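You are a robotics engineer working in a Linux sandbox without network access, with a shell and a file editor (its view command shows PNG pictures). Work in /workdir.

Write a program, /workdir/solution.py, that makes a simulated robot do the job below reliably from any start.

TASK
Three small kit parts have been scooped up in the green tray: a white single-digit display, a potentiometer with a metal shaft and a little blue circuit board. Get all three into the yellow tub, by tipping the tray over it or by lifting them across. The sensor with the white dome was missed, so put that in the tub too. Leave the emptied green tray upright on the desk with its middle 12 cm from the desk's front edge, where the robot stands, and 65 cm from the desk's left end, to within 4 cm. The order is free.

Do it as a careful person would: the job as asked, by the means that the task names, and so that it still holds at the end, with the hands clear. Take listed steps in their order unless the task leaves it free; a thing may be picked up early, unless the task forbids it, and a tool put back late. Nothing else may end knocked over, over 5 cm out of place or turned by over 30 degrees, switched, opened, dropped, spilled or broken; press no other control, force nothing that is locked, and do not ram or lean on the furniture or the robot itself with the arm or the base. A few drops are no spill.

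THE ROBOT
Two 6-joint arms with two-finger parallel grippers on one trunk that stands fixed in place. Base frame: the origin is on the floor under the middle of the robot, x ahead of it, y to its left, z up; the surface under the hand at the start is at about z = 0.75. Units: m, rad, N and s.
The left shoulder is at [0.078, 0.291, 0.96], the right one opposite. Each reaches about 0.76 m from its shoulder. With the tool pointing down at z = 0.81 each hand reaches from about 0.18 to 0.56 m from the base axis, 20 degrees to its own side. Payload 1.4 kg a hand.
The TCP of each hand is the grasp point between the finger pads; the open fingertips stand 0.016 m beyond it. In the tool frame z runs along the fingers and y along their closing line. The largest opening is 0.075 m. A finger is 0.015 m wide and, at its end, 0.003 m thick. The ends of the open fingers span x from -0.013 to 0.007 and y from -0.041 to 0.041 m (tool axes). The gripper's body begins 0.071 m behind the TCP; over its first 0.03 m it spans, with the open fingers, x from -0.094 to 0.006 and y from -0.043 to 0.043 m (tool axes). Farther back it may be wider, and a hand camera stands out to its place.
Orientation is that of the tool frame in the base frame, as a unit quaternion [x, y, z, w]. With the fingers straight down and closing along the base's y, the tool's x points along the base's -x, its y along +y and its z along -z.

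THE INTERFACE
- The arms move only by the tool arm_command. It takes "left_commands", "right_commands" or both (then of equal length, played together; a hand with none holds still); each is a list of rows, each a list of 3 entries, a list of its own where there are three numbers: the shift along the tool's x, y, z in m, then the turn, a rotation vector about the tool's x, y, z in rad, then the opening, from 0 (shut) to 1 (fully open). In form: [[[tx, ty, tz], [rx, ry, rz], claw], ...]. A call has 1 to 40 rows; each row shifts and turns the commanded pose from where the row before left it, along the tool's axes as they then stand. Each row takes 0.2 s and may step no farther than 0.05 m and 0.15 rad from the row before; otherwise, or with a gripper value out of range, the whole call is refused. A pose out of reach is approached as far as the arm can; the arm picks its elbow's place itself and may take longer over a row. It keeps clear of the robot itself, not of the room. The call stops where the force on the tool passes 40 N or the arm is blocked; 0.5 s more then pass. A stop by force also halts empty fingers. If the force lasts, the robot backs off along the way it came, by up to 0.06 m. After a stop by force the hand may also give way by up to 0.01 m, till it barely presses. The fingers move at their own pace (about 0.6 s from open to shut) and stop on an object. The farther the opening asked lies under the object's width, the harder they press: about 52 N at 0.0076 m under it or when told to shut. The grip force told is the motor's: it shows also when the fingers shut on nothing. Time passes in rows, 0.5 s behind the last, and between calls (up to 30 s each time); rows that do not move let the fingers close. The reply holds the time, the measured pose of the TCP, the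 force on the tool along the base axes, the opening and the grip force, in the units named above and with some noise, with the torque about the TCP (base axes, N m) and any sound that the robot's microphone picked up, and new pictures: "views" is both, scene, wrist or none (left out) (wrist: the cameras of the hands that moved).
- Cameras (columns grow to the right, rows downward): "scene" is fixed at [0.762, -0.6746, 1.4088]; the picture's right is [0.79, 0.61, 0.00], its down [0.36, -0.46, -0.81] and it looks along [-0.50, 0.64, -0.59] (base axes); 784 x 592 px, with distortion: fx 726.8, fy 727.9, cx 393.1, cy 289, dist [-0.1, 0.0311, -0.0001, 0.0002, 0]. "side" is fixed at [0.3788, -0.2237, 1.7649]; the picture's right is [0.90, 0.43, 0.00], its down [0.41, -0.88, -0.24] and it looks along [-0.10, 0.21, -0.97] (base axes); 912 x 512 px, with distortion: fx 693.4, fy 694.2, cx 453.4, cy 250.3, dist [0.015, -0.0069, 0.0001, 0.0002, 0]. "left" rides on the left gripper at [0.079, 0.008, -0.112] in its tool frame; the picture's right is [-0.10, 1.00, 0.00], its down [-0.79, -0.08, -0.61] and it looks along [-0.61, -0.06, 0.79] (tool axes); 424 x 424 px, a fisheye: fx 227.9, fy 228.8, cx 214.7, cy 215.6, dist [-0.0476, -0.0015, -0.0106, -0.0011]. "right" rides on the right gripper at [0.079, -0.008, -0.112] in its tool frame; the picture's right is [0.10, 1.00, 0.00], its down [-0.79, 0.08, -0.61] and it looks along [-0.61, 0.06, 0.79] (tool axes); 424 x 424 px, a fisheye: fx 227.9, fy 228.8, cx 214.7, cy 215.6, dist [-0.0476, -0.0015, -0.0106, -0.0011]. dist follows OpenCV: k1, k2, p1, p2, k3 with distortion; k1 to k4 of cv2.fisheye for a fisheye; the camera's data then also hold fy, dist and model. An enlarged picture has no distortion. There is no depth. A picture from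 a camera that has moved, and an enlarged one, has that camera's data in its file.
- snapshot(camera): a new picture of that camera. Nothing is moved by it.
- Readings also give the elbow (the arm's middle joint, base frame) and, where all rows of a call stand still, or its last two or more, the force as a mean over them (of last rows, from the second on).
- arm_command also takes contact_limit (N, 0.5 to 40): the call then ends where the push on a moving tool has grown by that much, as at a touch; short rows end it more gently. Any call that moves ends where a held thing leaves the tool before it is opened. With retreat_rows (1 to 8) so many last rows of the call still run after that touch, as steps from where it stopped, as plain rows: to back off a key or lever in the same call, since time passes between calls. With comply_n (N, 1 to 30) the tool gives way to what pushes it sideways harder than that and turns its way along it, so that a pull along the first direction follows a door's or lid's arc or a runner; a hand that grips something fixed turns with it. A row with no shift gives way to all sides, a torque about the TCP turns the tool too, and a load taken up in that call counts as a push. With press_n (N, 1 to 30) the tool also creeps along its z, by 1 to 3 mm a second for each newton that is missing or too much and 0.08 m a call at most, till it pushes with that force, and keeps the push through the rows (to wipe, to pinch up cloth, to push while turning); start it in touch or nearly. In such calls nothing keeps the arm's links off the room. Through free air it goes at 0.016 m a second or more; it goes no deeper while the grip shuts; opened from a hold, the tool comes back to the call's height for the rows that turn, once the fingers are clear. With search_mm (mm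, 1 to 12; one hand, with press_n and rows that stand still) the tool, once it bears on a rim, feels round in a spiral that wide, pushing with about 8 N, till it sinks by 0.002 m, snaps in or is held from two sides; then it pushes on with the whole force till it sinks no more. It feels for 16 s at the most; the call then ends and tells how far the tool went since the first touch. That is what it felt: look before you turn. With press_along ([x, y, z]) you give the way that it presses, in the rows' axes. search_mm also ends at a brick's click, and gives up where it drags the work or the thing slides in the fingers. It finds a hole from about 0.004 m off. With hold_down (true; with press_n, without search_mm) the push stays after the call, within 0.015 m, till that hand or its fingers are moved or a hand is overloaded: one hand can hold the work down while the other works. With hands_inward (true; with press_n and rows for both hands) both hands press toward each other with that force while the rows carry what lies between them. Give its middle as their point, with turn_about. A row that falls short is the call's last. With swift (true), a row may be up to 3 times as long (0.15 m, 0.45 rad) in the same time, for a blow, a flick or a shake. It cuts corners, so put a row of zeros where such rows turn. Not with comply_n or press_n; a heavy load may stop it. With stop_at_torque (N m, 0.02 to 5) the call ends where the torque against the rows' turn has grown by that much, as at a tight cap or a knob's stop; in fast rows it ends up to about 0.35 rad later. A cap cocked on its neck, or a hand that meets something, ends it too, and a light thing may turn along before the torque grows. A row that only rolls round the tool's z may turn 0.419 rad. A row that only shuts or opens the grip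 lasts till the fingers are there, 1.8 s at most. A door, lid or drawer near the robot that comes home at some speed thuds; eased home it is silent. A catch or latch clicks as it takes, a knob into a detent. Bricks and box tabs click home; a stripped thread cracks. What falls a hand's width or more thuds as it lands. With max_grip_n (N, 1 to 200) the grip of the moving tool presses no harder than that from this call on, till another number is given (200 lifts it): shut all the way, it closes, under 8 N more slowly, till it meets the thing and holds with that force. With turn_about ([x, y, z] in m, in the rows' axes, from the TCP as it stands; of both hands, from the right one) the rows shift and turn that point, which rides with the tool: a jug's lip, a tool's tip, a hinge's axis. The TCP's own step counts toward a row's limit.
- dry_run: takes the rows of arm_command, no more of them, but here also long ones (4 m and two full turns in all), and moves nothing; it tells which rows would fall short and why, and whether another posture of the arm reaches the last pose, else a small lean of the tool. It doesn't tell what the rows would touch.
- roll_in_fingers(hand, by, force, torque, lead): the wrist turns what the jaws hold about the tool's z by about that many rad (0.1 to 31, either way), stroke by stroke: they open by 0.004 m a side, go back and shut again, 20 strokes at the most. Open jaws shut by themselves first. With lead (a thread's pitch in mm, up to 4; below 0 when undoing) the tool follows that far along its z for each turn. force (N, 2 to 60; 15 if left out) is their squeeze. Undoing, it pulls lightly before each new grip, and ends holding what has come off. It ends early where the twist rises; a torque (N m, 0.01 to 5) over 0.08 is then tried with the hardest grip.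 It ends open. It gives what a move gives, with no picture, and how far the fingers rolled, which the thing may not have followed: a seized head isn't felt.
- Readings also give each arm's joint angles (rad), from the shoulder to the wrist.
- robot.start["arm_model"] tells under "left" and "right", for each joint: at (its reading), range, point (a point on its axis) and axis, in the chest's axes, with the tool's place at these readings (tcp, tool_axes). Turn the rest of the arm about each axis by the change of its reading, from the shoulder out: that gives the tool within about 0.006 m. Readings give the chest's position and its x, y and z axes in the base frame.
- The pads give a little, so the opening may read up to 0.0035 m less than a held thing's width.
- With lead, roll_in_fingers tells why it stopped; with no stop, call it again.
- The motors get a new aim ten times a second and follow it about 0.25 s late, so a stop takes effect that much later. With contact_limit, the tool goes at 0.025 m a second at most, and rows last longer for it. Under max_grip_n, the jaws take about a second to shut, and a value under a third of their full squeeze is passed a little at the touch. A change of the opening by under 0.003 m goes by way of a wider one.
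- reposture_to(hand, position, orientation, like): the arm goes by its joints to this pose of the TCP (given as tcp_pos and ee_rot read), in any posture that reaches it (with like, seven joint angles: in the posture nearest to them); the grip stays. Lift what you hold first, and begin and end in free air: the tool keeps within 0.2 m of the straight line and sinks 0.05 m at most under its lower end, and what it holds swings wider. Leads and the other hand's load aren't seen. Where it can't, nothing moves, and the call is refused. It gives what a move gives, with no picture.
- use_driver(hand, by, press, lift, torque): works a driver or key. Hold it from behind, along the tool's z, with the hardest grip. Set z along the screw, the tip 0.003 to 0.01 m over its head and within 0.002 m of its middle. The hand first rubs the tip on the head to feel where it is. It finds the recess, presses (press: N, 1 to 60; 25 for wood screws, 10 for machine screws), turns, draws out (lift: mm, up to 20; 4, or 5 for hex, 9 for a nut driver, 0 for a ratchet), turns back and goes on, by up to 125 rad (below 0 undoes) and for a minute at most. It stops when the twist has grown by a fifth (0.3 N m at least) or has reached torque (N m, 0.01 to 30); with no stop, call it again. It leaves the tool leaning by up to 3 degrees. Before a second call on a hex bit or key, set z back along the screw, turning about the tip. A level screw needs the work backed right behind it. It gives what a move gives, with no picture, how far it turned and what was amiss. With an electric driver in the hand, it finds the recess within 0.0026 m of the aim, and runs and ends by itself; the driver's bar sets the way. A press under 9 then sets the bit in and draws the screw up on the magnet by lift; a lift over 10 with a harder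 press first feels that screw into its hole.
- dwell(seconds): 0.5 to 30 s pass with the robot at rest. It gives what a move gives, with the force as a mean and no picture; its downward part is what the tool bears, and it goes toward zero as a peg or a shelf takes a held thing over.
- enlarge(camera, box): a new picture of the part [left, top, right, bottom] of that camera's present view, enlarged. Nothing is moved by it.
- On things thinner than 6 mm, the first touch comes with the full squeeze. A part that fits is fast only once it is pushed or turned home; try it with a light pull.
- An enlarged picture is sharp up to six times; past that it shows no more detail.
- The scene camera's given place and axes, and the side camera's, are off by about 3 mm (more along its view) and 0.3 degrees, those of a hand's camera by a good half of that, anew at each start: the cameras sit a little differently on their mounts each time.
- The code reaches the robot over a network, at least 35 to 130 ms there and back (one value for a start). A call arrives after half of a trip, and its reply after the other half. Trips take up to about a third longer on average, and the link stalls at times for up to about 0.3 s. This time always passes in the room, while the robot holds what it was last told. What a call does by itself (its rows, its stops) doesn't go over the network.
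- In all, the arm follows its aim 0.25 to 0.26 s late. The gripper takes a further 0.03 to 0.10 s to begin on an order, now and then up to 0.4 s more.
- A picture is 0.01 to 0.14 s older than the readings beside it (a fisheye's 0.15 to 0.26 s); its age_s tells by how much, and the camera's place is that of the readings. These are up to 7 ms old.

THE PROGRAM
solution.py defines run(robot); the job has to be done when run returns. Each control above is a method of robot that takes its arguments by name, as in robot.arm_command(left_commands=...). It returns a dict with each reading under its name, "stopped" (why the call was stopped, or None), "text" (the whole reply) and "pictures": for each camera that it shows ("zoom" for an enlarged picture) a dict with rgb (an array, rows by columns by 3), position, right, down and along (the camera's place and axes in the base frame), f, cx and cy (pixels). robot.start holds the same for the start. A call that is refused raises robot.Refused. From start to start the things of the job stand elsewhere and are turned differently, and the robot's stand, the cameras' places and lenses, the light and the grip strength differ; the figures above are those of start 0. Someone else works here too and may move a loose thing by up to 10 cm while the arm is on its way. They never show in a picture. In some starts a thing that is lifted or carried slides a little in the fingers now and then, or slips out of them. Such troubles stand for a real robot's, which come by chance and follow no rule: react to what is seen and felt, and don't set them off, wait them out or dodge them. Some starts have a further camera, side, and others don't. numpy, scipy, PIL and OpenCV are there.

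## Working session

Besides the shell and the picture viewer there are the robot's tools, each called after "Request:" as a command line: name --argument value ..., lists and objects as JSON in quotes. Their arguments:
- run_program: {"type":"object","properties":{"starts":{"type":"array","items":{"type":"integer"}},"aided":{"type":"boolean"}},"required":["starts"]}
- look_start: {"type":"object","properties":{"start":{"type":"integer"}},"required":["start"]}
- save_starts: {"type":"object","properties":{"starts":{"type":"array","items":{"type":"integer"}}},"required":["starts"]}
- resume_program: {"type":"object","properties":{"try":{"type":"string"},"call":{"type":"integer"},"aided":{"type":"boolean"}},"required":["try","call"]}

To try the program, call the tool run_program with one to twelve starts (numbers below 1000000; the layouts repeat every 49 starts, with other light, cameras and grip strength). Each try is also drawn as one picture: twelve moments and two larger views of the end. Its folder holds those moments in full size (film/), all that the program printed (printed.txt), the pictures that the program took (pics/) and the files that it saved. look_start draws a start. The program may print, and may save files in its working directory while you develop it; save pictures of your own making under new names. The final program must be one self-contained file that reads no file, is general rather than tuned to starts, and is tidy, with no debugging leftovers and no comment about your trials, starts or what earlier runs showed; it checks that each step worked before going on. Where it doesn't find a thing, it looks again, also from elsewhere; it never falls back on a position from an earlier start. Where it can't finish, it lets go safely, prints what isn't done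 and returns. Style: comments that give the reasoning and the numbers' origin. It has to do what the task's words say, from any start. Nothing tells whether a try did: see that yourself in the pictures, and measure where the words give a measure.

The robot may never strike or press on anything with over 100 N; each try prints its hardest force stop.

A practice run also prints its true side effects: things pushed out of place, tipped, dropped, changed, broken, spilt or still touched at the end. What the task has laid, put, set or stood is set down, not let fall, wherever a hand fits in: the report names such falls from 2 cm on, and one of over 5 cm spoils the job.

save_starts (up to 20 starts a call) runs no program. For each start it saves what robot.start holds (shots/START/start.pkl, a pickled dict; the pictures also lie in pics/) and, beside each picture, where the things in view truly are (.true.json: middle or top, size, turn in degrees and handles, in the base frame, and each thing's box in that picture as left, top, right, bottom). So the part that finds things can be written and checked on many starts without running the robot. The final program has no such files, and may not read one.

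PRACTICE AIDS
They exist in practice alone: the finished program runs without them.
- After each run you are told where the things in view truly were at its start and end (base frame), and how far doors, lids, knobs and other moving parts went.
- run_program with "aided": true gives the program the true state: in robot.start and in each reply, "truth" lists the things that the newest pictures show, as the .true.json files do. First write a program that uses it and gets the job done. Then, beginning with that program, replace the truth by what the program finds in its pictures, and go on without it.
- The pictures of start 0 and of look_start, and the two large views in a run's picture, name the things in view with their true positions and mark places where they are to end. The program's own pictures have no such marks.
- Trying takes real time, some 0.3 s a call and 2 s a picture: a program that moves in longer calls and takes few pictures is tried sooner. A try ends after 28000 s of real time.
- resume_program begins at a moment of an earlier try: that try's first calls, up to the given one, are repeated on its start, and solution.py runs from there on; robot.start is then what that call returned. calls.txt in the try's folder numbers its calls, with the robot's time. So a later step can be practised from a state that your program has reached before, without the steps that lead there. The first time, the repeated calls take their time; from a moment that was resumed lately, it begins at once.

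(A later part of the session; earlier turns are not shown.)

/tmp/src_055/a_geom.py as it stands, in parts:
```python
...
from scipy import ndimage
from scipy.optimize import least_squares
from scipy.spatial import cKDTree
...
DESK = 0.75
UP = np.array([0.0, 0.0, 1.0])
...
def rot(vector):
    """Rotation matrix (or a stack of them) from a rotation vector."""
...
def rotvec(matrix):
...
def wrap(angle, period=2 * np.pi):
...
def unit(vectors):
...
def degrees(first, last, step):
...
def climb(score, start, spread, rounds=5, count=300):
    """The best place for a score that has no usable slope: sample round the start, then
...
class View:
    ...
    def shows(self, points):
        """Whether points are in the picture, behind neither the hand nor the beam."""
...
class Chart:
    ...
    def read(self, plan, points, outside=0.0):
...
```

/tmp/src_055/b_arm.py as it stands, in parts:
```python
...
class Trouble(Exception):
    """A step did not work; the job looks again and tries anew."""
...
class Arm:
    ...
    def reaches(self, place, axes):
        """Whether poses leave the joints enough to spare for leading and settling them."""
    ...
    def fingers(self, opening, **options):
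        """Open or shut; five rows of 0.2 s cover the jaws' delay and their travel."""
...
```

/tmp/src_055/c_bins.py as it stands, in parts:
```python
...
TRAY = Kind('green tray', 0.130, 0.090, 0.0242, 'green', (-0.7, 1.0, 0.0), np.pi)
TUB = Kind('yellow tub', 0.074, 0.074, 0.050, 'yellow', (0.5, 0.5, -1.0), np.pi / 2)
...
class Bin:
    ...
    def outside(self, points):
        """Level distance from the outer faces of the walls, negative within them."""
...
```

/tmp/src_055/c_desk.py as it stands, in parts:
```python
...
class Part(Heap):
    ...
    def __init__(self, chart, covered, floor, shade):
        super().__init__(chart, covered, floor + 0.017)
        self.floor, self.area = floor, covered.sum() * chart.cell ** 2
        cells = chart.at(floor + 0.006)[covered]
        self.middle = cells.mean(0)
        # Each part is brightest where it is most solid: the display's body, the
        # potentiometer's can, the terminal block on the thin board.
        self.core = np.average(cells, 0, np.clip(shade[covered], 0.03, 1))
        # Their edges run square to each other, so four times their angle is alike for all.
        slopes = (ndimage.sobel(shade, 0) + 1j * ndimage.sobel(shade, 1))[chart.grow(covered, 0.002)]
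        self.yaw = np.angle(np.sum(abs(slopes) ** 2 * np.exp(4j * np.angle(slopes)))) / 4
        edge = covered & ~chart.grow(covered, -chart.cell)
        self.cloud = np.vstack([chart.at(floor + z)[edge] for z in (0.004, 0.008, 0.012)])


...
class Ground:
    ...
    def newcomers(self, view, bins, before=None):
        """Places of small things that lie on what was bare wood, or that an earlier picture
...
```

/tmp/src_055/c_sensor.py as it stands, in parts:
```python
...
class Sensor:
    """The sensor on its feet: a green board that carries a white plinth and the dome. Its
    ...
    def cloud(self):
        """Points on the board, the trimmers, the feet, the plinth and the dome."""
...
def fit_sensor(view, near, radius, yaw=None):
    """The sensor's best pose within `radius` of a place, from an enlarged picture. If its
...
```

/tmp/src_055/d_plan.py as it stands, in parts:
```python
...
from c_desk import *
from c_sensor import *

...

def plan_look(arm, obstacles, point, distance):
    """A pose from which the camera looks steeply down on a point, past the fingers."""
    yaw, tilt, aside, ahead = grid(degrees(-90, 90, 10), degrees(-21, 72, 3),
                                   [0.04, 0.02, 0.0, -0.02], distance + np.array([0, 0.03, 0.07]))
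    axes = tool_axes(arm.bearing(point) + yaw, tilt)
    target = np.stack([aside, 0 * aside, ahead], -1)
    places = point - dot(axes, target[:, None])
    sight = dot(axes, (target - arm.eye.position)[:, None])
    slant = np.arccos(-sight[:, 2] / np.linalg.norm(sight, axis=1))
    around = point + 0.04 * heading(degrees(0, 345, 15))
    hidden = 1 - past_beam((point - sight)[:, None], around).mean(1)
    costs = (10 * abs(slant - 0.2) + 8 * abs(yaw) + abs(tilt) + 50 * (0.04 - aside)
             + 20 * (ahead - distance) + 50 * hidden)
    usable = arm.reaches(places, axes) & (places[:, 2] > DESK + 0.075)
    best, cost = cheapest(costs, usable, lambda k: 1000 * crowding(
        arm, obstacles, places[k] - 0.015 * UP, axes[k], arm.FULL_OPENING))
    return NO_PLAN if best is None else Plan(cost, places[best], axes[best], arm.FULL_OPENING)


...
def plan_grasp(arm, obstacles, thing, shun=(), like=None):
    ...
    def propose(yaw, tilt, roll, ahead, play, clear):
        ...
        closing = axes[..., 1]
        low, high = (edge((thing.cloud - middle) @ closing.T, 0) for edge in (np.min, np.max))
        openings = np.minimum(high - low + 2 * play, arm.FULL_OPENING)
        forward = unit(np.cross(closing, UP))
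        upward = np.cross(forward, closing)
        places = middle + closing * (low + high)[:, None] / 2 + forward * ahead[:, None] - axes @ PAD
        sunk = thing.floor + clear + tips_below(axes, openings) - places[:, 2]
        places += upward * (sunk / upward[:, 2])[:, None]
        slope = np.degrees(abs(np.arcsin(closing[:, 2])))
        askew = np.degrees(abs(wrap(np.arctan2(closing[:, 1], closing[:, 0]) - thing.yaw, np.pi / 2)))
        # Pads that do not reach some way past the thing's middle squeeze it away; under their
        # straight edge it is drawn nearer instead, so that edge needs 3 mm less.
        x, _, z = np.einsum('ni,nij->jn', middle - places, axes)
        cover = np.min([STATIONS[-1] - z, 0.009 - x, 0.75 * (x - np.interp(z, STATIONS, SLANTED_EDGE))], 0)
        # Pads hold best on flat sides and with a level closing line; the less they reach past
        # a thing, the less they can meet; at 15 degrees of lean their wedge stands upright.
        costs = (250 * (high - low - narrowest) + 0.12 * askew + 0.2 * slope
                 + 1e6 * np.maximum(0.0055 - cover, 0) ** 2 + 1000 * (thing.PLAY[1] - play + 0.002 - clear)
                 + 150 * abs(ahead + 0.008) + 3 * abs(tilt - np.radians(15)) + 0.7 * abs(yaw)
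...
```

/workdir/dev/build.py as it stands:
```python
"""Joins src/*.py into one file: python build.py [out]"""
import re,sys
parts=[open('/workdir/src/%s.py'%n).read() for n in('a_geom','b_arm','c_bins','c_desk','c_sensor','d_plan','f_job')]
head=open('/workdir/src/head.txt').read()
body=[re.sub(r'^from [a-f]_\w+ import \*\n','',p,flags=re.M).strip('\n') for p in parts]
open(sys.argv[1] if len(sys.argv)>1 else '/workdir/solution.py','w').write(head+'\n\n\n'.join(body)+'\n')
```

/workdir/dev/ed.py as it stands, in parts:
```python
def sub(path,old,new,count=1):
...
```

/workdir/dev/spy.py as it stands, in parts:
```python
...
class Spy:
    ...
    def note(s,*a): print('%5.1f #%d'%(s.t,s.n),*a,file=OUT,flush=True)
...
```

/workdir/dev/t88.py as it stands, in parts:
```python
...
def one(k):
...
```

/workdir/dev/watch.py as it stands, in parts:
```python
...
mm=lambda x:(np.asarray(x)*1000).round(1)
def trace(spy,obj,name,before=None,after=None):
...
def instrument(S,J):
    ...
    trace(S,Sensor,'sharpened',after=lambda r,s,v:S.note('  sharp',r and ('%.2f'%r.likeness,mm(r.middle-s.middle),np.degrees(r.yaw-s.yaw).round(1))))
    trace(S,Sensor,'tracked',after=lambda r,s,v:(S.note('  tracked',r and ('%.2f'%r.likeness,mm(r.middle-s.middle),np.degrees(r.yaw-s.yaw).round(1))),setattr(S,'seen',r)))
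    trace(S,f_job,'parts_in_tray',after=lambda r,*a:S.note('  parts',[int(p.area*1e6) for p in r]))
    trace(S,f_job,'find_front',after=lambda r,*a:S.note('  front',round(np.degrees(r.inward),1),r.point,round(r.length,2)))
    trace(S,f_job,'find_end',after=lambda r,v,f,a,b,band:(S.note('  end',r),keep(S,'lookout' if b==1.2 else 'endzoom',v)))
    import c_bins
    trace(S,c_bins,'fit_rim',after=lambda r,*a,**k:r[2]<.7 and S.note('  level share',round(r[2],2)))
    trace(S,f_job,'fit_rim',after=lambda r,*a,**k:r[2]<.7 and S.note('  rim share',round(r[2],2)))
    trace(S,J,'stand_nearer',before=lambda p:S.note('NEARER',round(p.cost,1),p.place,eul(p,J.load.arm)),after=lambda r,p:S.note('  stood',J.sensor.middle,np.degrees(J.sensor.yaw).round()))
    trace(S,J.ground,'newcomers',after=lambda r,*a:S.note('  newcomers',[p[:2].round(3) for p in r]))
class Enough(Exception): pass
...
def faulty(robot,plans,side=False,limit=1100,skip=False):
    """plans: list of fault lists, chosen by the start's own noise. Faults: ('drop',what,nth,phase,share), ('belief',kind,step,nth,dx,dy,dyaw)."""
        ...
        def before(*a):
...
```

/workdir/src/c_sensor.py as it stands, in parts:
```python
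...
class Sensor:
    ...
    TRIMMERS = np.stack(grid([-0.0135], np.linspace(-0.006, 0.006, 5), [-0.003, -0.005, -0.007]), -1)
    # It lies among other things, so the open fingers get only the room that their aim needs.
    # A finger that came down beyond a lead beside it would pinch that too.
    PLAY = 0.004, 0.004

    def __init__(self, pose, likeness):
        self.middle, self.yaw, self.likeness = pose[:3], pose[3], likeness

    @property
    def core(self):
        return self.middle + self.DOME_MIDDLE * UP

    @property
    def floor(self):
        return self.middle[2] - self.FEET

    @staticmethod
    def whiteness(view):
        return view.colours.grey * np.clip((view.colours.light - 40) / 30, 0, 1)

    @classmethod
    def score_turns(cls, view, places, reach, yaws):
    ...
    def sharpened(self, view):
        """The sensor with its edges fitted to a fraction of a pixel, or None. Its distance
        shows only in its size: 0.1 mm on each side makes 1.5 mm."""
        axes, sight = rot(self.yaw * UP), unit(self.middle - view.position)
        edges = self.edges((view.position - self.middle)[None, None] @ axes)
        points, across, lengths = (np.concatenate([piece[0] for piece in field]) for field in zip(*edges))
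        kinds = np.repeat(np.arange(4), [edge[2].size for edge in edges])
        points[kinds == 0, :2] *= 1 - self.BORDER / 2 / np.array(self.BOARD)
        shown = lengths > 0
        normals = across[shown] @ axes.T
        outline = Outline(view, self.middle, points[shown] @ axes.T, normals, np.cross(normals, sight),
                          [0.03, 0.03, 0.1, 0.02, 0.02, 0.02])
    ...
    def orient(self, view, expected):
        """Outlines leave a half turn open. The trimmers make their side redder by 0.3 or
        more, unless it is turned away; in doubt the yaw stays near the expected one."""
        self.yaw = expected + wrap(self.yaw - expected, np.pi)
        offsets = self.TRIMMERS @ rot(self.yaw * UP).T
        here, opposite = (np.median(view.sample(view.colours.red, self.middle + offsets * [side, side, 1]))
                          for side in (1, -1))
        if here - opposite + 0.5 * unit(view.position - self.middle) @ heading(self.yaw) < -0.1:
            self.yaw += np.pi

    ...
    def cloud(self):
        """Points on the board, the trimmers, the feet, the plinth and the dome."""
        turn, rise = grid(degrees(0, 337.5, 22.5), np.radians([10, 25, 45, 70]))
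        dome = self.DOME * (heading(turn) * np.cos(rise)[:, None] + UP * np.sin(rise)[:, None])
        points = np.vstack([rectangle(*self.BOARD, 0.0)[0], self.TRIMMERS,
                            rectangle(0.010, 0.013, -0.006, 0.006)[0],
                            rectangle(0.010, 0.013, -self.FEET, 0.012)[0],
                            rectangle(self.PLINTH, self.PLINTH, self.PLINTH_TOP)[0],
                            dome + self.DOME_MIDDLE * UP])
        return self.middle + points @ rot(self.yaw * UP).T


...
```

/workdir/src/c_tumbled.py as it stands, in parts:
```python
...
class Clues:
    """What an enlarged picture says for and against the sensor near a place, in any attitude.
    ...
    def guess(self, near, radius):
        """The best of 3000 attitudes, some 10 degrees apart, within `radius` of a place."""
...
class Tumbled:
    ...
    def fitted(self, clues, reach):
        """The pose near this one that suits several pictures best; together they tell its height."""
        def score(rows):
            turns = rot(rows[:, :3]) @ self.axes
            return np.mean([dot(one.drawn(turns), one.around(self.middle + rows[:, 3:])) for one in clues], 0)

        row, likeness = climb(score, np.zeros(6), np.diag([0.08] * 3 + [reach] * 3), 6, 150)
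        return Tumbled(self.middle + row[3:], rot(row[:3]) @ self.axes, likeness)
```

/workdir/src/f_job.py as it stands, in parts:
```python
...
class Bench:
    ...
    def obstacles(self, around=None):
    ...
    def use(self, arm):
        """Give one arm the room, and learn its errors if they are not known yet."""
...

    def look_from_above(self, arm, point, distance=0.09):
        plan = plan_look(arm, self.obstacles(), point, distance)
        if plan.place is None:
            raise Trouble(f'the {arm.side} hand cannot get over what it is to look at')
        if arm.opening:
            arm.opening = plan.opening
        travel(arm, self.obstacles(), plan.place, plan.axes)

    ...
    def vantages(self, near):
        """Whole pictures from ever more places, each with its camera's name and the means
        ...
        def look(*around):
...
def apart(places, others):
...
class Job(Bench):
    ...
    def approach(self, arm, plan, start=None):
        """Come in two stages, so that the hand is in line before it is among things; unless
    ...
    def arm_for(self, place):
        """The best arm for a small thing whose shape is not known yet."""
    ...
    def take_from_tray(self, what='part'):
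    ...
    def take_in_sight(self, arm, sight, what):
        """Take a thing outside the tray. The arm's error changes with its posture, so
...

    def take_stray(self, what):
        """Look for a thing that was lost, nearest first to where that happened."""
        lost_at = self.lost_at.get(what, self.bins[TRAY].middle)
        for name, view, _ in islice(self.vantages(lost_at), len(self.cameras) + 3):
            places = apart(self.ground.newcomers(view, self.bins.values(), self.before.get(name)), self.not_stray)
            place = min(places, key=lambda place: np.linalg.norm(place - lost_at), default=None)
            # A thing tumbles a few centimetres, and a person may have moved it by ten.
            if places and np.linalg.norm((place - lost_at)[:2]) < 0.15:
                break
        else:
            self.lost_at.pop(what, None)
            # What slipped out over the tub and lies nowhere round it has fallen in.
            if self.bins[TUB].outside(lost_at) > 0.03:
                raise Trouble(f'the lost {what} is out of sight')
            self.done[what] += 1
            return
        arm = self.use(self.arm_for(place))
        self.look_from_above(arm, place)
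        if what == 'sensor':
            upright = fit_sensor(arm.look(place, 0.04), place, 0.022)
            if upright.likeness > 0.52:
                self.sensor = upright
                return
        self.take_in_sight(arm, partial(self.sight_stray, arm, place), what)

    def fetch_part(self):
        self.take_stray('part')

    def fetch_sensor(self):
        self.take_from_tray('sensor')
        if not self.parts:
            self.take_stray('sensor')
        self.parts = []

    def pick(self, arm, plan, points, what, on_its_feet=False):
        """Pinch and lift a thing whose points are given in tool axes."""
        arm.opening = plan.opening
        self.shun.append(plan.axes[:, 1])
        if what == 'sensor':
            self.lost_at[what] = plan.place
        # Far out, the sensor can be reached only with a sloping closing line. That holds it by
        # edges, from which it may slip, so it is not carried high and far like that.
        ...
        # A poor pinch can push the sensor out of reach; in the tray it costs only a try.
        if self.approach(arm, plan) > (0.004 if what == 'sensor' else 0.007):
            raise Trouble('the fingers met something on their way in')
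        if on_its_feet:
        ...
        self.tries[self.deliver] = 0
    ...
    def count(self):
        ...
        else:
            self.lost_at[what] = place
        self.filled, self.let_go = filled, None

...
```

```bash
cd /workdir; grep -n "def \|^class \|^[A-Z_, ]* = " src/a_geom.py src/c_bins.py; cat dev/t102.py; cat dev/spy.py; cat dev/sh.py
```

```text
src/a_geom.py:14:DESK = 0.75
src/a_geom.py:15:UP = np.array([0.0, 0.0, 1.0])
src/a_geom.py:20:def rot(vector):
src/a_geom.py:25:def rotvec(matrix):
src/a_geom.py:29:def heading(angle):
src/a_geom.py:34:def wrap(angle, period=2 * np.pi):
src/a_geom.py:38:def dot(a, b):
src/a_geom.py:42:def unit(vectors):
src/a_geom.py:46:def degrees(first, last, step):
src/a_geom.py:50:def climb(score, start, spread, rounds=5, count=300):
src/a_geom.py:63:def grid(*axes):
src/a_geom.py:68:def tool_axes(yaw, tilt=0.0, roll=0.0):
src/a_geom.py:76:def box_distance(offsets, half):
src/a_geom.py:82:def extruded(level, above):
src/a_geom.py:88:def robot_distance(points):
src/a_geom.py:96:def past_beam(eye, points):
src/a_geom.py:103:class View:
src/a_geom.py:106:    def __init__(self, picture):
src/a_geom.py:121:    def project(self, points):
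src/a_geom.py:132:    def rays(self, pixels):
src/a_geom.py:141:    def on_plane(self, pixels, z):
src/a_geom.py:146:    def shows(self, points):
src/a_geom.py:150:    def sample(self, image, points, outside=0.0):
src/a_geom.py:156:    def box_around(self, point, radius):
src/a_geom.py:166:    def move(self, turn, shift, pivot):
src/a_geom.py:172:    def colours(self):
src/a_geom.py:176:def take_picture(robot, camera, box=None):
src/a_geom.py:182:class Colours:
src/a_geom.py:185:    def __init__(self, rgb):
src/a_geom.py:202:class Outline:
src/a_geom.py:206:    def __init__(self, view, middle, arms, normals, tangents, leeway):
src/a_geom.py:211:    def placed(self, offsets, motion=None):
src/a_geom.py:215:    def profiles(self, image, reach, outward):
src/a_geom.py:220:    def snap(self, strength, reach, least):
src/a_geom.py:233:        def misfit(motion):
src/a_geom.py:243:class Chart:
src/a_geom.py:246:    def __init__(self, middle, half, cell):
src/a_geom.py:252:    def at(self, z):
src/a_geom.py:255:    def index(self, points):
src/a_geom.py:258:    def read(self, plan, points, outside=0.0):
src/a_geom.py:262:    def disc(self, radius):
src/a_geom.py:266:    def grow(self, mask, radius):
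src/a_geom.py:271:    def depth(self, mask):
src/a_geom.py:275:    def peaks(self, plan, apart, count):
src/a_geom.py:288:WORKSPACE = Chart((0.48, -0.05), np.array([0.40, 0.75]), 0.003)
src/c_bins.py:9:TRAY = Kind('green tray', 0.130, 0.090, 0.0242, 'green', (-0.7, 1.0, 0.0), np.pi)
src/c_bins.py:10:TUB = Kind('yellow tub', 0.074, 0.074, 0.050, 'yellow', (0.5, 0.5, -1.0), np.pi / 2)
src/c_bins.py:11:WALL = 0.002
src/c_bins.py:14:class Bin:
src/c_bins.py:17:    def __init__(self, kind, place, yaw, rough=False):
src/c_bins.py:23:    def outside(self, points):
src/c_bins.py:27:    def distance(self, points):
src/c_bins.py:32:    def corners(self, drop=0.0):
src/c_bins.py:36:    def rim(self):
src/c_bins.py:48:    def silhouette(self, view, chart, z):
src/c_bins.py:57:class Hollow:
src/c_bins.py:61:    def __init__(self, container):
src/c_bins.py:64:    def distance(self, points):
src/c_bins.py:68:def find_bin(view, kind):
src/c_bins.py:95:def fit_rim(view, guess, level):
src/c_bins.py:124:def refined(view, guess, enough):
from t94 import *
from c_tumbled import *
import time
def load():
    D=[]
    for n,d,c,t in pickle.load(open('/tmp/tumbled.pkl','rb')):
        v=View.__new__(View); v.__dict__.update(d); D.append((n,v,c,t))
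    return D
PAL=np.array([(0,200,0),(255,255,255),(0,130,255),(-90,-90,-90)])
def show(k,r,size=90):
    v=k.view; F=k.axes; a=np.linspace(-16.5,16.5,size)*k.CELL; Q=r.middle+a[:,None,None]*F[1]+a[None,:,None]*F[0]
    A=np.stack([v.sample(np.float32(v.rgb[...,j]),Q) for j in(2,1,0)],-1); A=np.uint8(255*(A/255)**.7)
    d=k.drawn(r.axes[None]).reshape(6,33,33); im=np.uint8(np.clip(np.einsum('cij,ck->ijk',d[:4],PAL)+90*(d[:4].sum(0)<.5)[...,None]*[1,0,1],0,255))
    return np.hstack([A,cv2.resize(im,(size,size),interpolation=0)])
if __name__=='__main__':
    ims=[];lab=[]; rng=np.random.default_rng(0); print(len(Clues.SKIN))
    for n,v,c,t in load():
        t0=time.time(); p=c+rng.normal(0,.006,3)*[1,1,0]; k=Clues(v,p); g=k.guess(p,.035); t1=time.time(); r=g.fitted([k],.002); ims.append(show(k,r))
        lab.append('%d>%d %d/%s'%(g.likeness,r.likeness,np.degrees(np.arccos(r.axes[2,2])),t and t.get('tilt')))
    print(t1-t0,time.time()-t1); mont(ims,'/tmp/a.png',8,1.0,lab)
"""Development harness: records truth, pictures and moves; not part of the final program."""
import sys; sys.path.insert(0,'/workdir/src'); sys.path.insert(0,'/workdir/dev')
import pickle,time,traceback,warnings,numpy as np,cv2
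warnings.simplefilter('ignore'); np.set_printoptions(suppress=True,linewidth=200,precision=4)
OUT=open('notes.txt','w'); LOG=[]; CALLS=[]
KEY=('parts tray','spent cell tub','motion sensor','single-digit display','potentiometer','motor driver board')
class Spy:
    def __init__(s,robot,side=True):
        s.robot=robot; s.start=dict(robot.start); s.T={}; s.t=0; s.n=0; s.Refused=robot.Refused; s.upd(robot.start)
        if not side: s.start['pictures']={k:v for k,v in s.start['pictures'].items() if k!='side'}
    def upd(s,r):
        s.t=r.get('time',s.t)
        for t in r.get('truth',[]):
            n=t['name']; c=np.array(t.get('centre',t.get('top')))
            if n in KEY and n in s.T and np.linalg.norm((c-s.T[n]['c'])[:2])>.003: s.note('   MOVED',n,s.T[n]['c'],'->',c,t.get('yaw'),t.get('tilt'))
            s.T[n]=dict(t,c=c)
    def note(s,*a): print('%5.1f #%d'%(s.t,s.n),*a,file=OUT,flush=True)
    def __getattr__(s,name):
        f=getattr(s.robot,name)
        def call(**kw):
            r=f(**kw); s.n+=1; s.upd(r); CALLS.append((s.n,name,kw,{k:v for k,v in r.items() if k not in('pictures','truth')}))
            if name=='arm_command':
                ex=[l for l in r['text'].split('\n') if not l.startswith(('left_','right_','chest','time','left joints','right joints'))]
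                ex+=[l for l in r['text'].split('\n') if 'out of reach' in l and l not in ex]
                ex=[l for l in ex if 'stops so far' not in l]
                if ex or r['stopped']: s.note('   TEXT',r['stopped'],ex)
                for side in('left','right'):
                    if side+'_commands' in kw and np.linalg.norm(r[side+'_contact_force'])>18: s.note('   FORCE',r[side+'_contact_force'],r[side+'_tcp_pos'])
            return r
        return call
def keep(spy,tag,v,**kw):
    d={k:np.copy(x) if isinstance(x,np.ndarray) else x for k,x in v.__dict__.items() if k not in('rgb','colours','hand')}
    LOG.append(dict(tag=tag,n=spy.n,png=cv2.imencode('.png',v.rgb)[1],view=d,hand=cv2.imencode('.png',np.uint8(v.hand>.1))[1],T={k:spy.T[k] for k in KEY+('desk',) if k in spy.T},**kw))
def dump(): pickle.dump(LOG,open('log.pkl','wb')); pickle.dump(CALLS,open('calls.pkl','wb'))
def trace(spy,obj,name,before=None,after=None):
    f=getattr(obj,name)
    def g(*a,**k):
        if before: before(*a,**k)
        r=f(*a,**k)
        if after: after(r,*a,**k)
        return r
    setattr(obj,name,g)
# python sh.py pattern cols size tag1 tag2 ... : montage of logged pictures
from data import *
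pat,cols,size=sys.argv[1],int(sys.argv[2]),int(sys.argv[3]); ims=[];lab=[]
for p in pat.split(','):
  for e in logs(p):
    if any(e['tag']==t or (t.endswith('*') and e['tag'].startswith(t[:-1])) for t in sys.argv[4:]):
        i=e['v'].rgb[...,::-1]; k=size/max(i.shape[:2]); i=cv2.resize(i,None,fx=k,fy=k,interpolation=cv2.INTER_AREA)
        if not e['tag'].startswith(('parked','zoom s')) and e['v'].position[2]<1.35: i=i[::-1,::-1]
        ims.append(np.ascontiguousarray(i)); lab.append(e['run'][9:]+' #%d '%e['n']+e['tag'])
mont(ims,'/tmp/a.png',cols,1.0,lab)
```

```bash
cd /workdir/dev; cat ed.py; sed -n 48,62p ../src/a_geom.py; cat > /tmp/e1.py <<'EOF'
import sys; sys.path.insert(0,'/workdir/dev')
from ed import sub
sub('d_plan','from c_sensor import *','from c_tumbled import *')
sub('d_plan','''        slope = np.degrees(abs(np.arcsin(closing[:, 2])))
        askew = np.degrees(abs(wrap(np.arctan2(closing[:, 1], closing[:, 0]) - thing.yaw, np.pi / 2)))
''','''        own = closing @ thing.axes
        slope = np.degrees(abs(np.arctan2(own[:, 2], np.hypot(own[:, 0], own[:, 1]))))
        askew = np.degrees(abs(wrap(np.arctan2(own[:, 1], own[:, 0]), np.pi / 2)))
''')
sub('d_plan','''def plan_look(arm, obstacles, point, distance):
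    """A pose from which the camera looks steeply down on a point, past the fingers."""''','''def plan_look(arm, obstacles, point, distance, unlike=()):
    """A pose from which the camera looks steeply down on a point, past the fingers, and if
    possible at 40 degrees to the lines of sight in `unlike`."""''')
sub('d_plan','''    usable = arm.reaches(places, axes) & (places[:, 2] > DESK + 0.075)
''','''    for line in unlike:
        costs += 30 * np.maximum(np.radians(40) - np.arccos(np.minimum(unit(sight) @ line, 1)), 0)
    usable = arm.reaches(places, axes) & (places[:, 2] > DESK + 0.075)
''')
sub('c_desk','''        self.yaw = np.angle(np.sum(abs(slopes) ** 2 * np.exp(4j * np.angle(slopes)))) / 4
''','''        self.axes = rot(np.angle(np.sum(abs(slopes) ** 2 * np.exp(4j * np.angle(slopes)))) / 4 * UP)
''')
sub('c_sensor','''    @property
    def core(self):''','''    @property
    def axes(self):
        return rot(self.yaw * UP)

    @property
    def core(self):''')
sub('c_sensor',"axes, sight = rot(self.yaw * UP), unit(","axes, sight = self.axes, unit(")
sub('c_sensor',"offsets = self.TRIMMERS @ rot(self.yaw * UP).T","offsets = self.TRIMMERS @ self.axes.T")
sub('c_sensor',"return self.middle + points @ rot(self.yaw * UP).T","return self.middle + points @ self.axes.T")
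sub('c_tumbled','''        """The pose near this one that suits several pictures best; together they tell its height."""''','''        """The pose near this one that suits some pictures best. It shifts only across their
        lines of sight, so it takes two to tell its height."""''')
sub('c_tumbled','''        row, likeness = climb(score, np.zeros(6), np.diag([0.08] * 3 + [reach] * 3), 6, 150)
''','''        spread = block_diag(0.08 * np.eye(3), reach * np.vstack([one.axes[:2] for one in clues]))
        row, likeness = climb(score, np.zeros(6), spread, 6, 150)
''')
sub('f_job','''    def look_from_above(self, arm, point, distance=0.09):
        plan = plan_look(arm, self.obstacles(), point, distance)''','''    def look_from_above(self, arm, point, distance=0.09, unlike=()):
        plan = plan_look(arm, self.obstacles(), point, distance, unlike)''')
sub('f_job','''        if self.approach(arm, plan) > (0.004 if what == 'sensor' else 0.007):''','''        if self.approach(arm, plan) > (0.004 if on_its_feet else 0.007):''')
sub('f_job','''    def take_stray(self, what):
        """Look for a thing that was lost, nearest first to where that happened."""
        lost_at = self.lost_at.get(what, self.bins[TRAY].middle)
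        for name, view, _ in islice(self.vantages(lost_at), len(self.cameras) + 3):
            places = apart(self.ground.newcomers(view, self.bins.values(), self.before.get(name)), self.not_stray)
            place = min(places, key=lambda place: np.linalg.norm(place - lost_at), default=None)
            # A thing tumbles a few centimetres, and a person may have moved it by ten.
            if places and np.linalg.norm((place - lost_at)[:2]) < 0.15:
                break
        else:
            self.lost_at.pop(what, None)
            # What slipped out over the tub and lies nowhere round it has fallen in.
            if self.bins[TUB].outside(lost_at) > 0.03:
                raise Trouble(f'the lost {what} is out of sight')
            self.done[what] += 1
            return
        arm = self.use(self.arm_for(place))
        self.look_from_above(arm, place)
        if what == 'sensor':
            upright = fit_sensor(arm.look(place, 0.04), place, 0.022)
            if upright.likeness > 0.52:
                self.sensor = upright
                return
        self.take_in_sight(arm, partial(self.sight_stray, arm, place), what)

    def fetch_part(self):
        self.take_stray('part')

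    def fetch_sensor(self):
        self.take_from_tray('sensor')
        if not self.parts:
            self.take_stray('sensor')
        self.parts = []
''','''    def find_stray(self, what):
        """Where a lost thing may lie, nearest first to where it was lost. None if it is in the tub."""
        lost_at = self.lost_at.get(what, self.bins[TRAY].middle)
        over_tub = self.bins[TUB].outside(lost_at) < 0.03
        # The sensor is known by its looks, so it can be sought where no change shows.
        below = [np.r_[lost_at[:2], Sensor.STANDING]] if what == 'sensor' and not over_tub else []
        for name, view, _ in islice(self.vantages(lost_at), len(self.cameras) + 3):
            places = self.ground.newcomers(view, self.bins.values(), self.before.get(name))
            for place in apart(sorted(places, key=lambda place: np.linalg.norm(place - lost_at)) + below,
                               self.not_stray):
                # A thing tumbles a few centimetres, and a person may have moved it by ten.
                if np.linalg.norm((place - lost_at)[:2]) < 0.15:
                    return place
        self.lost_at.pop(what, None)
        if not over_tub:
            raise Trouble(f'the lost {what} is out of sight')
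        # What slipped out over the tub and lies nowhere round it has fallen in.
        self.done[what] += 1
        return None

    def fetch_part(self):
        place = self.find_stray('part')
        if place is not None:
            arm = self.use(self.arm_for(place))
            self.look_from_above(arm, place)
            self.take_in_sight(arm, partial(self.sight_stray, arm, place), 'part')

    def fetch_sensor(self):
        self.take_from_tray('sensor')
        in_tray, self.parts = self.parts, []
        place = None if in_tray else self.find_stray('sensor')
        if place is not None:
            self.take_tumbled(self.use(self.arm_for(place)), place)

    def take_tumbled(self, arm, place):
        """A fallen sensor may lie in any way and on anything. Pictures from three sides tell how."""
        clues, guesses = [], []
        for _ in range(3):
            self.look_from_above(arm, place, unlike=[one.axes[2] for one in clues])
            clues.append(Clues(arm.look(place, 0.06), place))
            guesses.append(clues[-1].guess(place, 0.035))
        found = max((guess.fitted(clues, 0.005) for guess in guesses), key=lambda fit: fit.likeness)
        if found.likeness < 150:
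            self.not_stray.append(place)
            raise Trouble('what looked like the dropped sensor is something else')
        if found.axes[2, 2] > np.cos(np.radians(12)) and found.middle[2] < Sensor.STANDING + 0.006:
            self.sensor = Sensor(np.r_[found.middle[:2], Sensor.STANDING, rotvec(found.axes)[2]], found.likeness)
            return

        def sight():
            return found.fitted([Clues(arm.look(found.middle, 0.06), found.middle)], 0.003)

        self.take_in_sight(arm, sight, 'sensor')
''')
sub('f_job','''            self.lost_at[what] = place
        self.filled''','''            self.lost_at[what], self.sensor = place, None
        self.filled''')
sub('a_geom','from scipy.optimize','from scipy.linalg import block_diag\nfrom scipy.optimize')
EOF
python /tmp/e1.py; sed -i "s/'c_sensor','d_plan'/'c_sensor','c_tumbled','d_plan'/" build.py; head -14 ../src/a_geom.py; grep -n "\.yaw" ../src/c_desk.py ../src/d_plan.py
```

```text
def sub(path,old,new,count=1):
    path='/workdir/src/'+path+'.py'
    s=open(path).read(); assert s.count(old)>=1,(path,old[:80]); open(path,'w').write(s.replace(old,new,count))


def climb(score, start, spread, rounds=5, count=300):
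    """The best place for a score that has no usable slope: sample round the start, then
    ever more closely round the best tenth. `spread` has one direction in each row."""
    random = np.random.default_rng(0)
    middle, scatter, best = start, spread.T @ spread, [start]
    for _ in range(rounds):
        trials = np.vstack([best[0], middle, random.multivariate_normal(middle, scatter, count)])
        values = score(trials)
        best = trials[np.argsort(-values)[:count // 10]]
        middle, scatter = best[:count // 30].mean(0), np.cov(best.T) + 0.05 * scatter
    return best[0], values.max()


from collections import Counter, namedtuple
from contextlib import suppress
from copy import copy
from functools import cached_property, partial
from itertools import islice

import cv2
import numpy as np
from scipy import ndimage
from scipy.linalg import block_diag
from scipy.optimize import least_squares
from scipy.spatial import cKDTree
from scipy.spatial.transform import Rotation

../src/d_plan.py:281:    normal = tray.yaw + wall * np.pi / 2
```

```bash
cd /workdir/dev; python - <<'EOF'
s=open('watch.py').read()
s=s.replace("""    trace(S,J,'stand_nearer',""","""    def tum(r,s,clues,reach):
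        t=T['motion sensor']; c=r.middle+r.axes[:,2]*.0019
        S.note('  tumbled',len(clues),int(s.likeness),'>',int(r.likeness),'err',mm(c-t['c']),'tilt',int(np.degrees(np.arccos(r.axes[2,2]))),t.get('tilt'),'low',mm(r.cloud[:,2].min()-DESK),'slant',[int(np.degrees(np.arccos(-k.axes[2,2]))) for k in clues])
    trace(S,Tumbled,'fitted',after=tum)
    trace(S,J,'find_stray',after=lambda r,w:S.note('  stray at',r))
    trace(S,J,'stand_nearer',""")
open('watch.py','w').write(s)
EOF
cat > /workdir/solution.py <<'EOF'
import sys; sys.path.insert(0,'/workdir/dev'); import watch
P={3:[('drop','sensor',1,'lift',.7,25)],4:[('drop','sensor',1,'carry',.15,30)],47:[('drop','sensor',1,'lift',.6,20)],22:[('drop','sensor',1,'carry',.2,0)]}
def run(robot): watch.faulty(robot,P,skip=True,limit=600)
EOF
python build.py /tmp/sol.py; python -c "
import sys; sys.path.insert(0,'/tmp'); import sol"; grep -h "motion sensor" -A12 ../shots/3/pics/*scene*.true.json | head -30
```

```text
{"time_s": 0.0, "things": [{"name": "motion sensor", "centre": [0.669, -0.107, 0.764], "size": [0.025, 0.032, 0.024], "yaw": -34.0, "tilt": 0, "foot_top_z": [0.752, 0.776], "box": [245, 490, 275, 523]}, {"name": "spent cell tub", "top": [0.306, -0.112, 0.752], "size": [0.068, 0.068], "yaw": -50.0}, {"name": "motor driver board", "centre": [0.487, 0.1, 0.76], "size": [0.022, 0.028, 0.013], "yaw": -90.0, "tilt": 1, "foot_top_z": [0.754, 0.767], "box": [474, 438, 495, 457]}, {"name": "single-digit display", "centre": [0.425, 0.097, 0.759], "size": [0.014, 0.019, 0.013], "yaw": -90.0, "tilt": 1, "foot_top_z": [0.753, 0.766], "box": [488, 410, 503, 427]}, {"name": "potentiometer", "centre": [0.456, 0.105, 0.762], "size": [0.026, 0.015, 0.017], "yaw": -90.0, "tilt": 1, "foot_top_z": [0.753, 0.77], "box": [485, 424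, 506, 440]}, {"name": "parts tray", "centre": [0.442, 0.11, 0.763], "size": [0.13, 0.09, 0.024], "yaw": 0.0, "tilt": 1, "foot_top_z": [0.75, 0.776], "box": [452, 381, 548, 481]}, {"name": "desk", "centre": [0.7, -0.2, 0.375], "size": [1.9, 0.98, 0.75], "yaw": -90.0, "tilt": 0, "foot_top_z": [0.0, 0.75], "box": [-17, 194, 804, 594]}, {"name": "potentiometer shaft", "centre": [0.468, 0.1, 0.762], "handles": [[0.469, 0.1, 0.762]], "moves": "turns", "axis": [1.0, 0.0, 0.02], "pivot": [0.468, 0.1, 0.762], "now": 0.0, "shut_open": [0.0, 300.0]}, {"name": "spent cell tub", "centre": [0.306, -0.112, 0.775], "size": [0.074, 0.074, 0.05], "yaw": -50.0, "tilt": 0, "foot_top_z": [0.75, 0.8], "box": [362, 289, 419, 348]}, {"name": "sleeved remote control", "centre": [0.57, -0.344, 0.756], "size": [0.048, 0.11, 0.008], "yaw": -168.0, "tilt": 0, "foot_top_z": [0.752, 0.76], "box": [122, 374, 204, 408]}, {"name": "left kit box clip", "centre": [0.607, 0.261, 0.766], "handles": [[0.608, 0.264, 0.764]], "moves": "turns", "axis": [-0.99, 0.12, 0.0], "pivot": [0.606, 0.253, 0.766], "now": 80.0, "shut_open": [0.0, 80.0], "box": [589, 569, 604, 592]}, {"name": "fresh alkaline cell", "centre": [0.608, -0.49, 0.761], "size": [0.05, 0.014, 0.014], "yaw": -90.0, "tilt": 0, "foot_top_z": [0.754, 0.768], "box": [53, 365, 83, 382]}, {"name": "kit box lid", "centre": [0.642, 0.164, 0.772], "handles": [[0.652, 0.244, 0.766]], "moves": "turns", "axis": [-0.99, 0.12, 0.0], "pivot": [0.632, 0.083, 0.786], "now": 186.0, "shut_open": [0.0, 186.0], "box": [385, 470, 599, 605]}, {"name": "sealed character display pack", "centre": [0.529, -0.214, 0.761], "size": [0.075, 0.127, 0.018], "yaw": 0.0, "tilt": 0, "foot_top_z": [0.752, 0.77], "box": [206, 378, 302, 430]}, {"name": "fan rig switch", "centre": [0.549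, -0.67, 0.779], "handles": [[0.549, -0.67, 0.779]], "moves": "slides", "axis": [0.0, -1.0, 0.0], "now": 0.0, "shut_open": [0.0, 0.008], "box": [13, 308, 24, 316]}, {"name": "jumper wire", "centre": [0.584, -0.029, 0.755], "size": [0.052, 0.039, 0.003], "yaw": 0.0, "tilt": 0, "foot_top_z": [0.753, 0.757], "box": [330, 466, 379, 488]}]}
```

Request:
run_program --starts '[3,4,47,22]' --aided true

```text
start 3: the program ran to its end; ended at 231 s after 139 calls; force stops 0; side effects: none; picture: runs/058_start3/film.png
truly, at the start (base frame, m): motion sensor middle [0.669, -0.107, 0.764], turned -34.0 degrees; spent cell tub top [0.306, -0.112, 0.752], turned -50.0 degrees; motor driver board middle [0.487, 0.1, 0.76], turned -90.0 degrees; single-digit display middle [0.425, 0.097, 0.759], turned -90.0 degrees; potentiometer middle [0.456, 0.105, 0.762], turned -90.0 degrees; parts tray middle [0.442, 0.11, 0.763], turned 0.0 degrees; desk middle [0.7, -0.2, 0.375], turned -90.0 degrees; potentiometer shaft middle [0.468, 0.1, 0.762], turned to 0.0 degrees (shut 0.0, open 300.0); spent cell tub middle [0.306, -0.112, 0.775], turned -50.0 degrees; sleeved remote control middle [0.57, -0.344, 0.756], turned -168.0 degrees; left kit box clip middle [0.607, 0.261, 0.766], turned to 80.0 degrees (shut 0.0, open 80.0); fresh alkaline cell middle [0.608, -0.49, 0.761], turned -90.0 degrees; kit box lid middle [0.642, 0.164, 0.772], turned to 186.0 degrees (shut 0.0, open 186.0); sealed character display pack middle [0.529, -0.214, 0.761], turned 0.0 degrees; fan rig switch middle [0.549, -0.67, 0.779], slid to 0.0 (shut 0.0, open 0.008); jumper wire middle [0.584, -0.029, 0.755], turned 0.0 degrees
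truly, at the end (base frame, m): motion sensor middle [0.322, -0.112, 0.764], turned 119.0 degrees; spent cell tub top [0.306, -0.112, 0.752], turned -50.0 degrees; motor driver board middle [0.487, 0.1, 0.76], turned -90.0 degrees; single-digit display middle [0.425, 0.097, 0.759], turned -90.0 degrees; potentiometer middle [0.456, 0.105, 0.762], turned -90.0 degrees; parts tray middle [0.442, 0.11, 0.763], turned 0.0 degrees; desk middle [0.7, -0.2, 0.375], turned -90.0 degrees; fan rig switch middle [0.549, -0.67, 0.779], slid to 0.0 (shut 0.0, open 0.008); pliers middle [0.542, 0.66, 0.758], turned -98.0 degrees; sleeved remote control middle [0.57, -0.344, 0.756], turned -168.0 degrees; fresh alkaline cell middle [0.608, -0.49, 0.761], turned -90.0 degrees; spent cell tub middle [0.306, -0.112, 0.775], turned -50.0 degrees; fresh alkaline cell middle [0.624, -0.49, 0.761], turned -90.0 degrees; speed knob middle [0.545, -0.756, 0.782], turned to 0.0 degrees (shut 0.0, open 270.0)
truly, parts that move: potentiometer shaft turns from 0 (shut) to 300 (open) degrees: 0 at the start, 0 to 0 on the way, 0 at the end; left kit box clip turns from 0 (shut) to 80 (open) degrees: 80 at the start, 80 to 80 on the way, 80 at the end; kit box lid turns from 0 (shut) to 186 (open) degrees: 186 at the start, 186 to 186 on the way, 186 at the end; fan rig switch slides from 0 (shut) to 8 (open) mm: 0 at the start, 0 to 0 on the way, 0 at the end; contact spring slides from 0 (shut) to 8 (open) mm: -0 at the start, -0 to -0 on the way, -0 at the end; speed knob turns from 0 (shut) to 270 (open) degrees: 0 at the start, 0 to 0 on the way, 0 at the end
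[('drop', 'sensor', 1, 'lift', 0.7, 25)]
Trouble in take_sensor: injected drop
Done 229

start 4: the program ran to its end; ended at 188 s after 104 calls; force stops 0; side effects: none; picture: runs/058_start4/film.png
truly, at the start (base frame, m): motion sensor middle [0.669, -0.107, 0.764], turned -34.0 degrees; spent cell tub top [0.332, -0.045, 0.752], turned -44.0 degrees; motor driver board middle [0.487, 0.1, 0.76], turned -90.0 degrees; single-digit display middle [0.425, 0.097, 0.759], turned -90.0 degrees; potentiometer middle [0.456, 0.105, 0.762], turned -90.0 degrees; parts tray middle [0.442, 0.11, 0.763], turned 0.0 degrees; desk middle [0.7, -0.2, 0.375], turned -90.0 degrees; spent cell tub middle [0.332, -0.045, 0.775], turned -44.0 degrees; sleeved remote control middle [0.569, -0.344, 0.756], turned -168.0 degrees; left kit box clip middle [0.607, 0.261, 0.766], turned to 80.0 degrees (shut 0.0, open 80.0); kit box lid middle [0.642, 0.164, 0.772], turned to 186.0 degrees (shut 0.0, open 186.0); fresh alkaline cell middle [0.607, -0.49, 0.761], turned -90.0 degrees; jumper wire middle [0.584, -0.029, 0.755], turned 0.0 degrees; sealed character display pack middle [0.529, -0.215, 0.761], turned 0.0 degrees; jumper wire middle [0.588, -0.026, 0.755], turned 0.0 degrees; fan rig switch middle [0.549, -0.67, 0.779], slid to 0.0 (shut 0.0, open 0.008)
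truly, at the end (base frame, m): motion sensor middle [0.335, -0.058, 0.763], turned 132.0 degrees; spent cell tub top [0.332, -0.045, 0.752], turned -44.0 degrees; motor driver board middle [0.487, 0.1, 0.76], turned -90.0 degrees; single-digit display middle [0.425, 0.097, 0.759], turned -90.0 degrees; potentiometer middle [0.456, 0.105, 0.762], turned -90.0 degrees; parts tray middle [0.442, 0.11, 0.763], turned 0.0 degrees; desk middle [0.7, -0.2, 0.375], turned -90.0 degrees; pliers middle [0.542, 0.66, 0.758], turned -98.0 degrees; fan rig switch middle [0.549, -0.67, 0.779], slid to 0.0 (shut 0.0, open 0.008); sleeved remote control middle [0.569, -0.344, 0.756], turned -168.0 degrees; fresh alkaline cell middle [0.607, -0.49, 0.761], turned -90.0 degrees
truly, parts that move: left kit box clip turns from 0 (shut) to 80 (open) degrees: 80 at the start, 80 to 80 on the way, 80 at the end; kit box lid turns from 0 (shut) to 186 (open) degrees: 186 at the start, 186 to 186 on the way, 186 at the end; fan rig switch slides from 0 (shut) to 8 (open) mm: 0 at the start, 0 to 0 on the way, 0 at the end; potentiometer shaft turns from 0 (shut) to 300 (open) degrees: 0 at the start, 0 to 0 on the way, 0 at the end; contact spring slides from 0 (shut) to 8 (open) mm: -0 at the start, -0 to -0 on the way, -0 at the end
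[('drop', 'sensor', 1, 'carry', 0.15, 30)]
Trouble in deliver: injected drop
Done 186

start 47: the program ran to its end; ended at 720 s after 478 calls; force stops 0; side effects: none; picture: runs/058_start47/film.png
truly, at the start (base frame, m): motion sensor middle [0.719, -0.057, 0.764], turned -34.0 degrees; spent cell tub top [0.384, -0.038, 0.752], turned 51.0 degrees; motor driver board middle [0.537, 0.15, 0.76], turned -90.0 degrees; single-digit display middle [0.475, 0.147, 0.759], turned -90.0 degrees; potentiometer middle [0.506, 0.155, 0.762], turned -90.0 degrees; parts tray middle [0.492, 0.16, 0.763], turned 0.0 degrees; desk middle [0.75, -0.15, 0.375], turned -90.0 degrees; spent cell tub middle [0.384, -0.038, 0.775], turned 51.0 degrees; potentiometer shaft middle [0.518, 0.15, 0.762], turned to 0.0 degrees (shut 0.0, open 300.0); remote right key middle [0.615, -0.32, 0.759], slid to -0.0 (shut 0.0, open 0.0); remote three key middle [0.611, -0.302, 0.759], slid to -0.0 (shut 0.0, open 0.0); remote six key middle [0.609, -0.292, 0.759], slid to -0.0 (shut 0.0, open 0.0); remote nine key middle [0.606, -0.282, 0.759], slid to -0.0 (shut 0.0, open 0.0); remote hash key middle [0.604, -0.273, 0.759], slid to -0.0 (shut 0.0, open 0.0); remote ok key middle [0.626, -0.318, 0.759], slid to -0.0 (shut 0.0, open 0.0); remote down key middle [0.624, -0.309, 0.759], slid to -0.0 (shut 0.0, open 0.0)
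truly, at the end (base frame, m): motion sensor middle [0.711, -0.088, 0.763], turned 159.0 degrees; spent cell tub top [0.384, -0.038, 0.752], turned 51.0 degrees; motor driver board middle [0.537, 0.15, 0.76], turned -90.0 degrees; single-digit display middle [0.475, 0.147, 0.759], turned -90.0 degrees; potentiometer middle [0.506, 0.155, 0.762], turned -90.0 degrees; parts tray middle [0.492, 0.16, 0.763], turned 0.0 degrees; desk middle [0.75, -0.15, 0.375], turned -90.0 degrees; spent cell tub middle [0.384, -0.038, 0.775], turned 51.0 degrees; potentiometer shaft middle [0.518, 0.15, 0.762], turned to 0.0 degrees (shut 0.0, open 300.0); sealed character display pack middle [0.579, -0.165, 0.761], turned 0.0 degrees; sealed controller board pack middle [0.636, -0.06, 0.76], turned 0.0 degrees; jumper wire middle [0.635, 0.021, 0.755], turned 1.0 degrees; jumper wire middle [0.64, 0.024, 0.755], turned 1.0 degrees; ultrasonic sensor middle [0.646, -0.109, 0.759], turned -103.0 degrees; sealed diode pack middle [0.653, -0.149, 0.758], turned 0.0 degrees; rainbow ribbon cable middle [0.668, 0.032, 0.765], turned 1.0 degrees
truly, parts that move: potentiometer shaft turns from 0 (shut) to 300 (open) degrees: 0 at the start, 0 to 0 on the way, 0 at the end; remote right key slides from 0 (shut) to 0 (open) mm: -0 at the start, -0 to -0 on the way, -0 at the end; remote three key slides from 0 (shut) to 0 (open) mm: -0 at the start, -0 to -0 on the way, -0 at the end; remote six key slides from 0 (shut) to 0 (open) mm: -0 at the start, -0 to -0 on the way, -0 at the end; remote nine key slides from 0 (shut) to 0 (open) mm: -0 at the start, -0 to -0 on the way, -0 at the end; remote hash key slides from 0 (shut) to 0 (open) mm: -0 at the start, -0 to -0 on the way, -0 at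 the end; remote ok key slides from 0 (shut) to 0 (open) mm: -0 at the start, -0 to -0 on the way, -0 at the end; remote down key slides from 0 (shut) to 0 (open) mm: -0 at the start, -0 to -0 on the way, -0 at the end
[('drop', 'sensor', 1, 'lift', 0.6, 20)]
Trouble in take_sensor: the right arm was stopped: stopped in row 7 (right hand): the held thing left the tool; the commanded pose is now the measured one
Trouble in fetch_sensor: what looked like the dropped sensor is something else
Trouble in fetch_sensor: what looked like the dropped sensor is something else
Trouble in fetch_sensor: the lost sensor is out of sight
Trouble in take_sensor: the sensor was not found
Trouble in take_sensor: the sensor was not found
ENOUGH

start 22: the program ran to its end; ended at 238 s after 145 calls; force stops 0; side effects: none; picture: runs/058_start22/film.png
truly, at the start (base frame, m): motion sensor middle [0.669, -0.007, 0.764], turned -34.0 degrees; spent cell tub top [0.347, 0.085, 0.752], turned 135.0 degrees; motor driver board middle [0.487, 0.2, 0.76], turned -90.0 degrees; single-digit display middle [0.425, 0.197, 0.759], turned -90.0 degrees; potentiometer middle [0.456, 0.205, 0.762], turned -90.0 degrees; parts tray middle [0.443, 0.21, 0.763], turned 0.0 degrees; desk middle [0.7, -0.1, 0.375], turned -90.0 degrees; potentiometer shaft middle [0.468, 0.2, 0.762], turned to 0.0 degrees (shut 0.0, open 300.0); spent cell tub middle [0.347, 0.085, 0.775], turned 135.0 degrees; fan rig switch middle [0.549, -0.57, 0.779], slid to 0.0 (shut 0.0, open 0.008); fresh alkaline cell middle [0.607, -0.39, 0.761], turned -90.0 degrees; left kit box clip middle [0.607, 0.361, 0.766], turned to 80.0 degrees (shut 0.0, open 80.0); sleeved remote control middle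 [0.57, -0.244, 0.756], turned -168.0 degrees; fresh alkaline cell middle [0.624, -0.39, 0.761], turned -90.0 degrees; kit box lid middle [0.642, 0.264, 0.772], turned to 186.0 degrees (shut 0.0, open 186.0); fresh alkaline cell middle [0.641, -0.39, 0.761], turned -90.0 degrees
truly, at the end (base frame, m): motion sensor middle [0.332, 0.069, 0.764], turned 33.0 degrees; spent cell tub top [0.347, 0.085, 0.752], turned 135.0 degrees; motor driver board middle [0.487, 0.2, 0.76], turned -90.0 degrees; single-digit display middle [0.425, 0.197, 0.759], turned -90.0 degrees; potentiometer middle [0.456, 0.205, 0.762], turned -90.0 degrees; parts tray middle [0.443, 0.21, 0.763], turned 0.0 degrees; desk middle [0.7, -0.1, 0.375], turned -90.0 degrees; fan rig switch middle [0.549, -0.57, 0.779], slid to 0.0 (shut 0.0, open 0.008); speed knob middle [0.545, -0.656, 0.782], turned to 0.0 degrees (shut 0.0, open 270.0); fan rig middle [0.57, -0.61, 0.783], turned -90.0 degrees; potentiometer shaft middle [0.468, 0.2, 0.762], turned to 0.0 degrees (shut 0.0, open 300.0); left kit box clip middle [0.607, 0.361, 0.766], turned to 80.0 degrees (shut 0.0, open 80.0); fresh alkaline cell middle [0.607, -0.39, 0.761], turned -90.0 degrees
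truly, parts that move: potentiometer shaft turns from 0 (shut) to 300 (open) degrees: 0 at the start, 0 to 0 on the way, 0 at the end; fan rig switch slides from 0 (shut) to 8 (open) mm: 0 at the start, 0 to 0 on the way, 0 at the end; left kit box clip turns from 0 (shut) to 80 (open) degrees: 80 at the start, 80 to 80 on the way, 80 at the end; kit box lid turns from 0 (shut) to 186 (open) degrees: 186 at the start, 186 to 186 on the way, 186 at the end; speed knob turns from 0 (shut) to 270 (open) degrees: 0 at the start, 0 to 0 on the way, 0 at the end; contact spring slides from 0 (shut) to 8 (open) mm: -0 at the start, -0 to -0 on the way, -0 at the end
[('drop', 'sensor', 1, 'carry', 0.2, 0)]
Trouble in deliver: injected drop
Done 236
```

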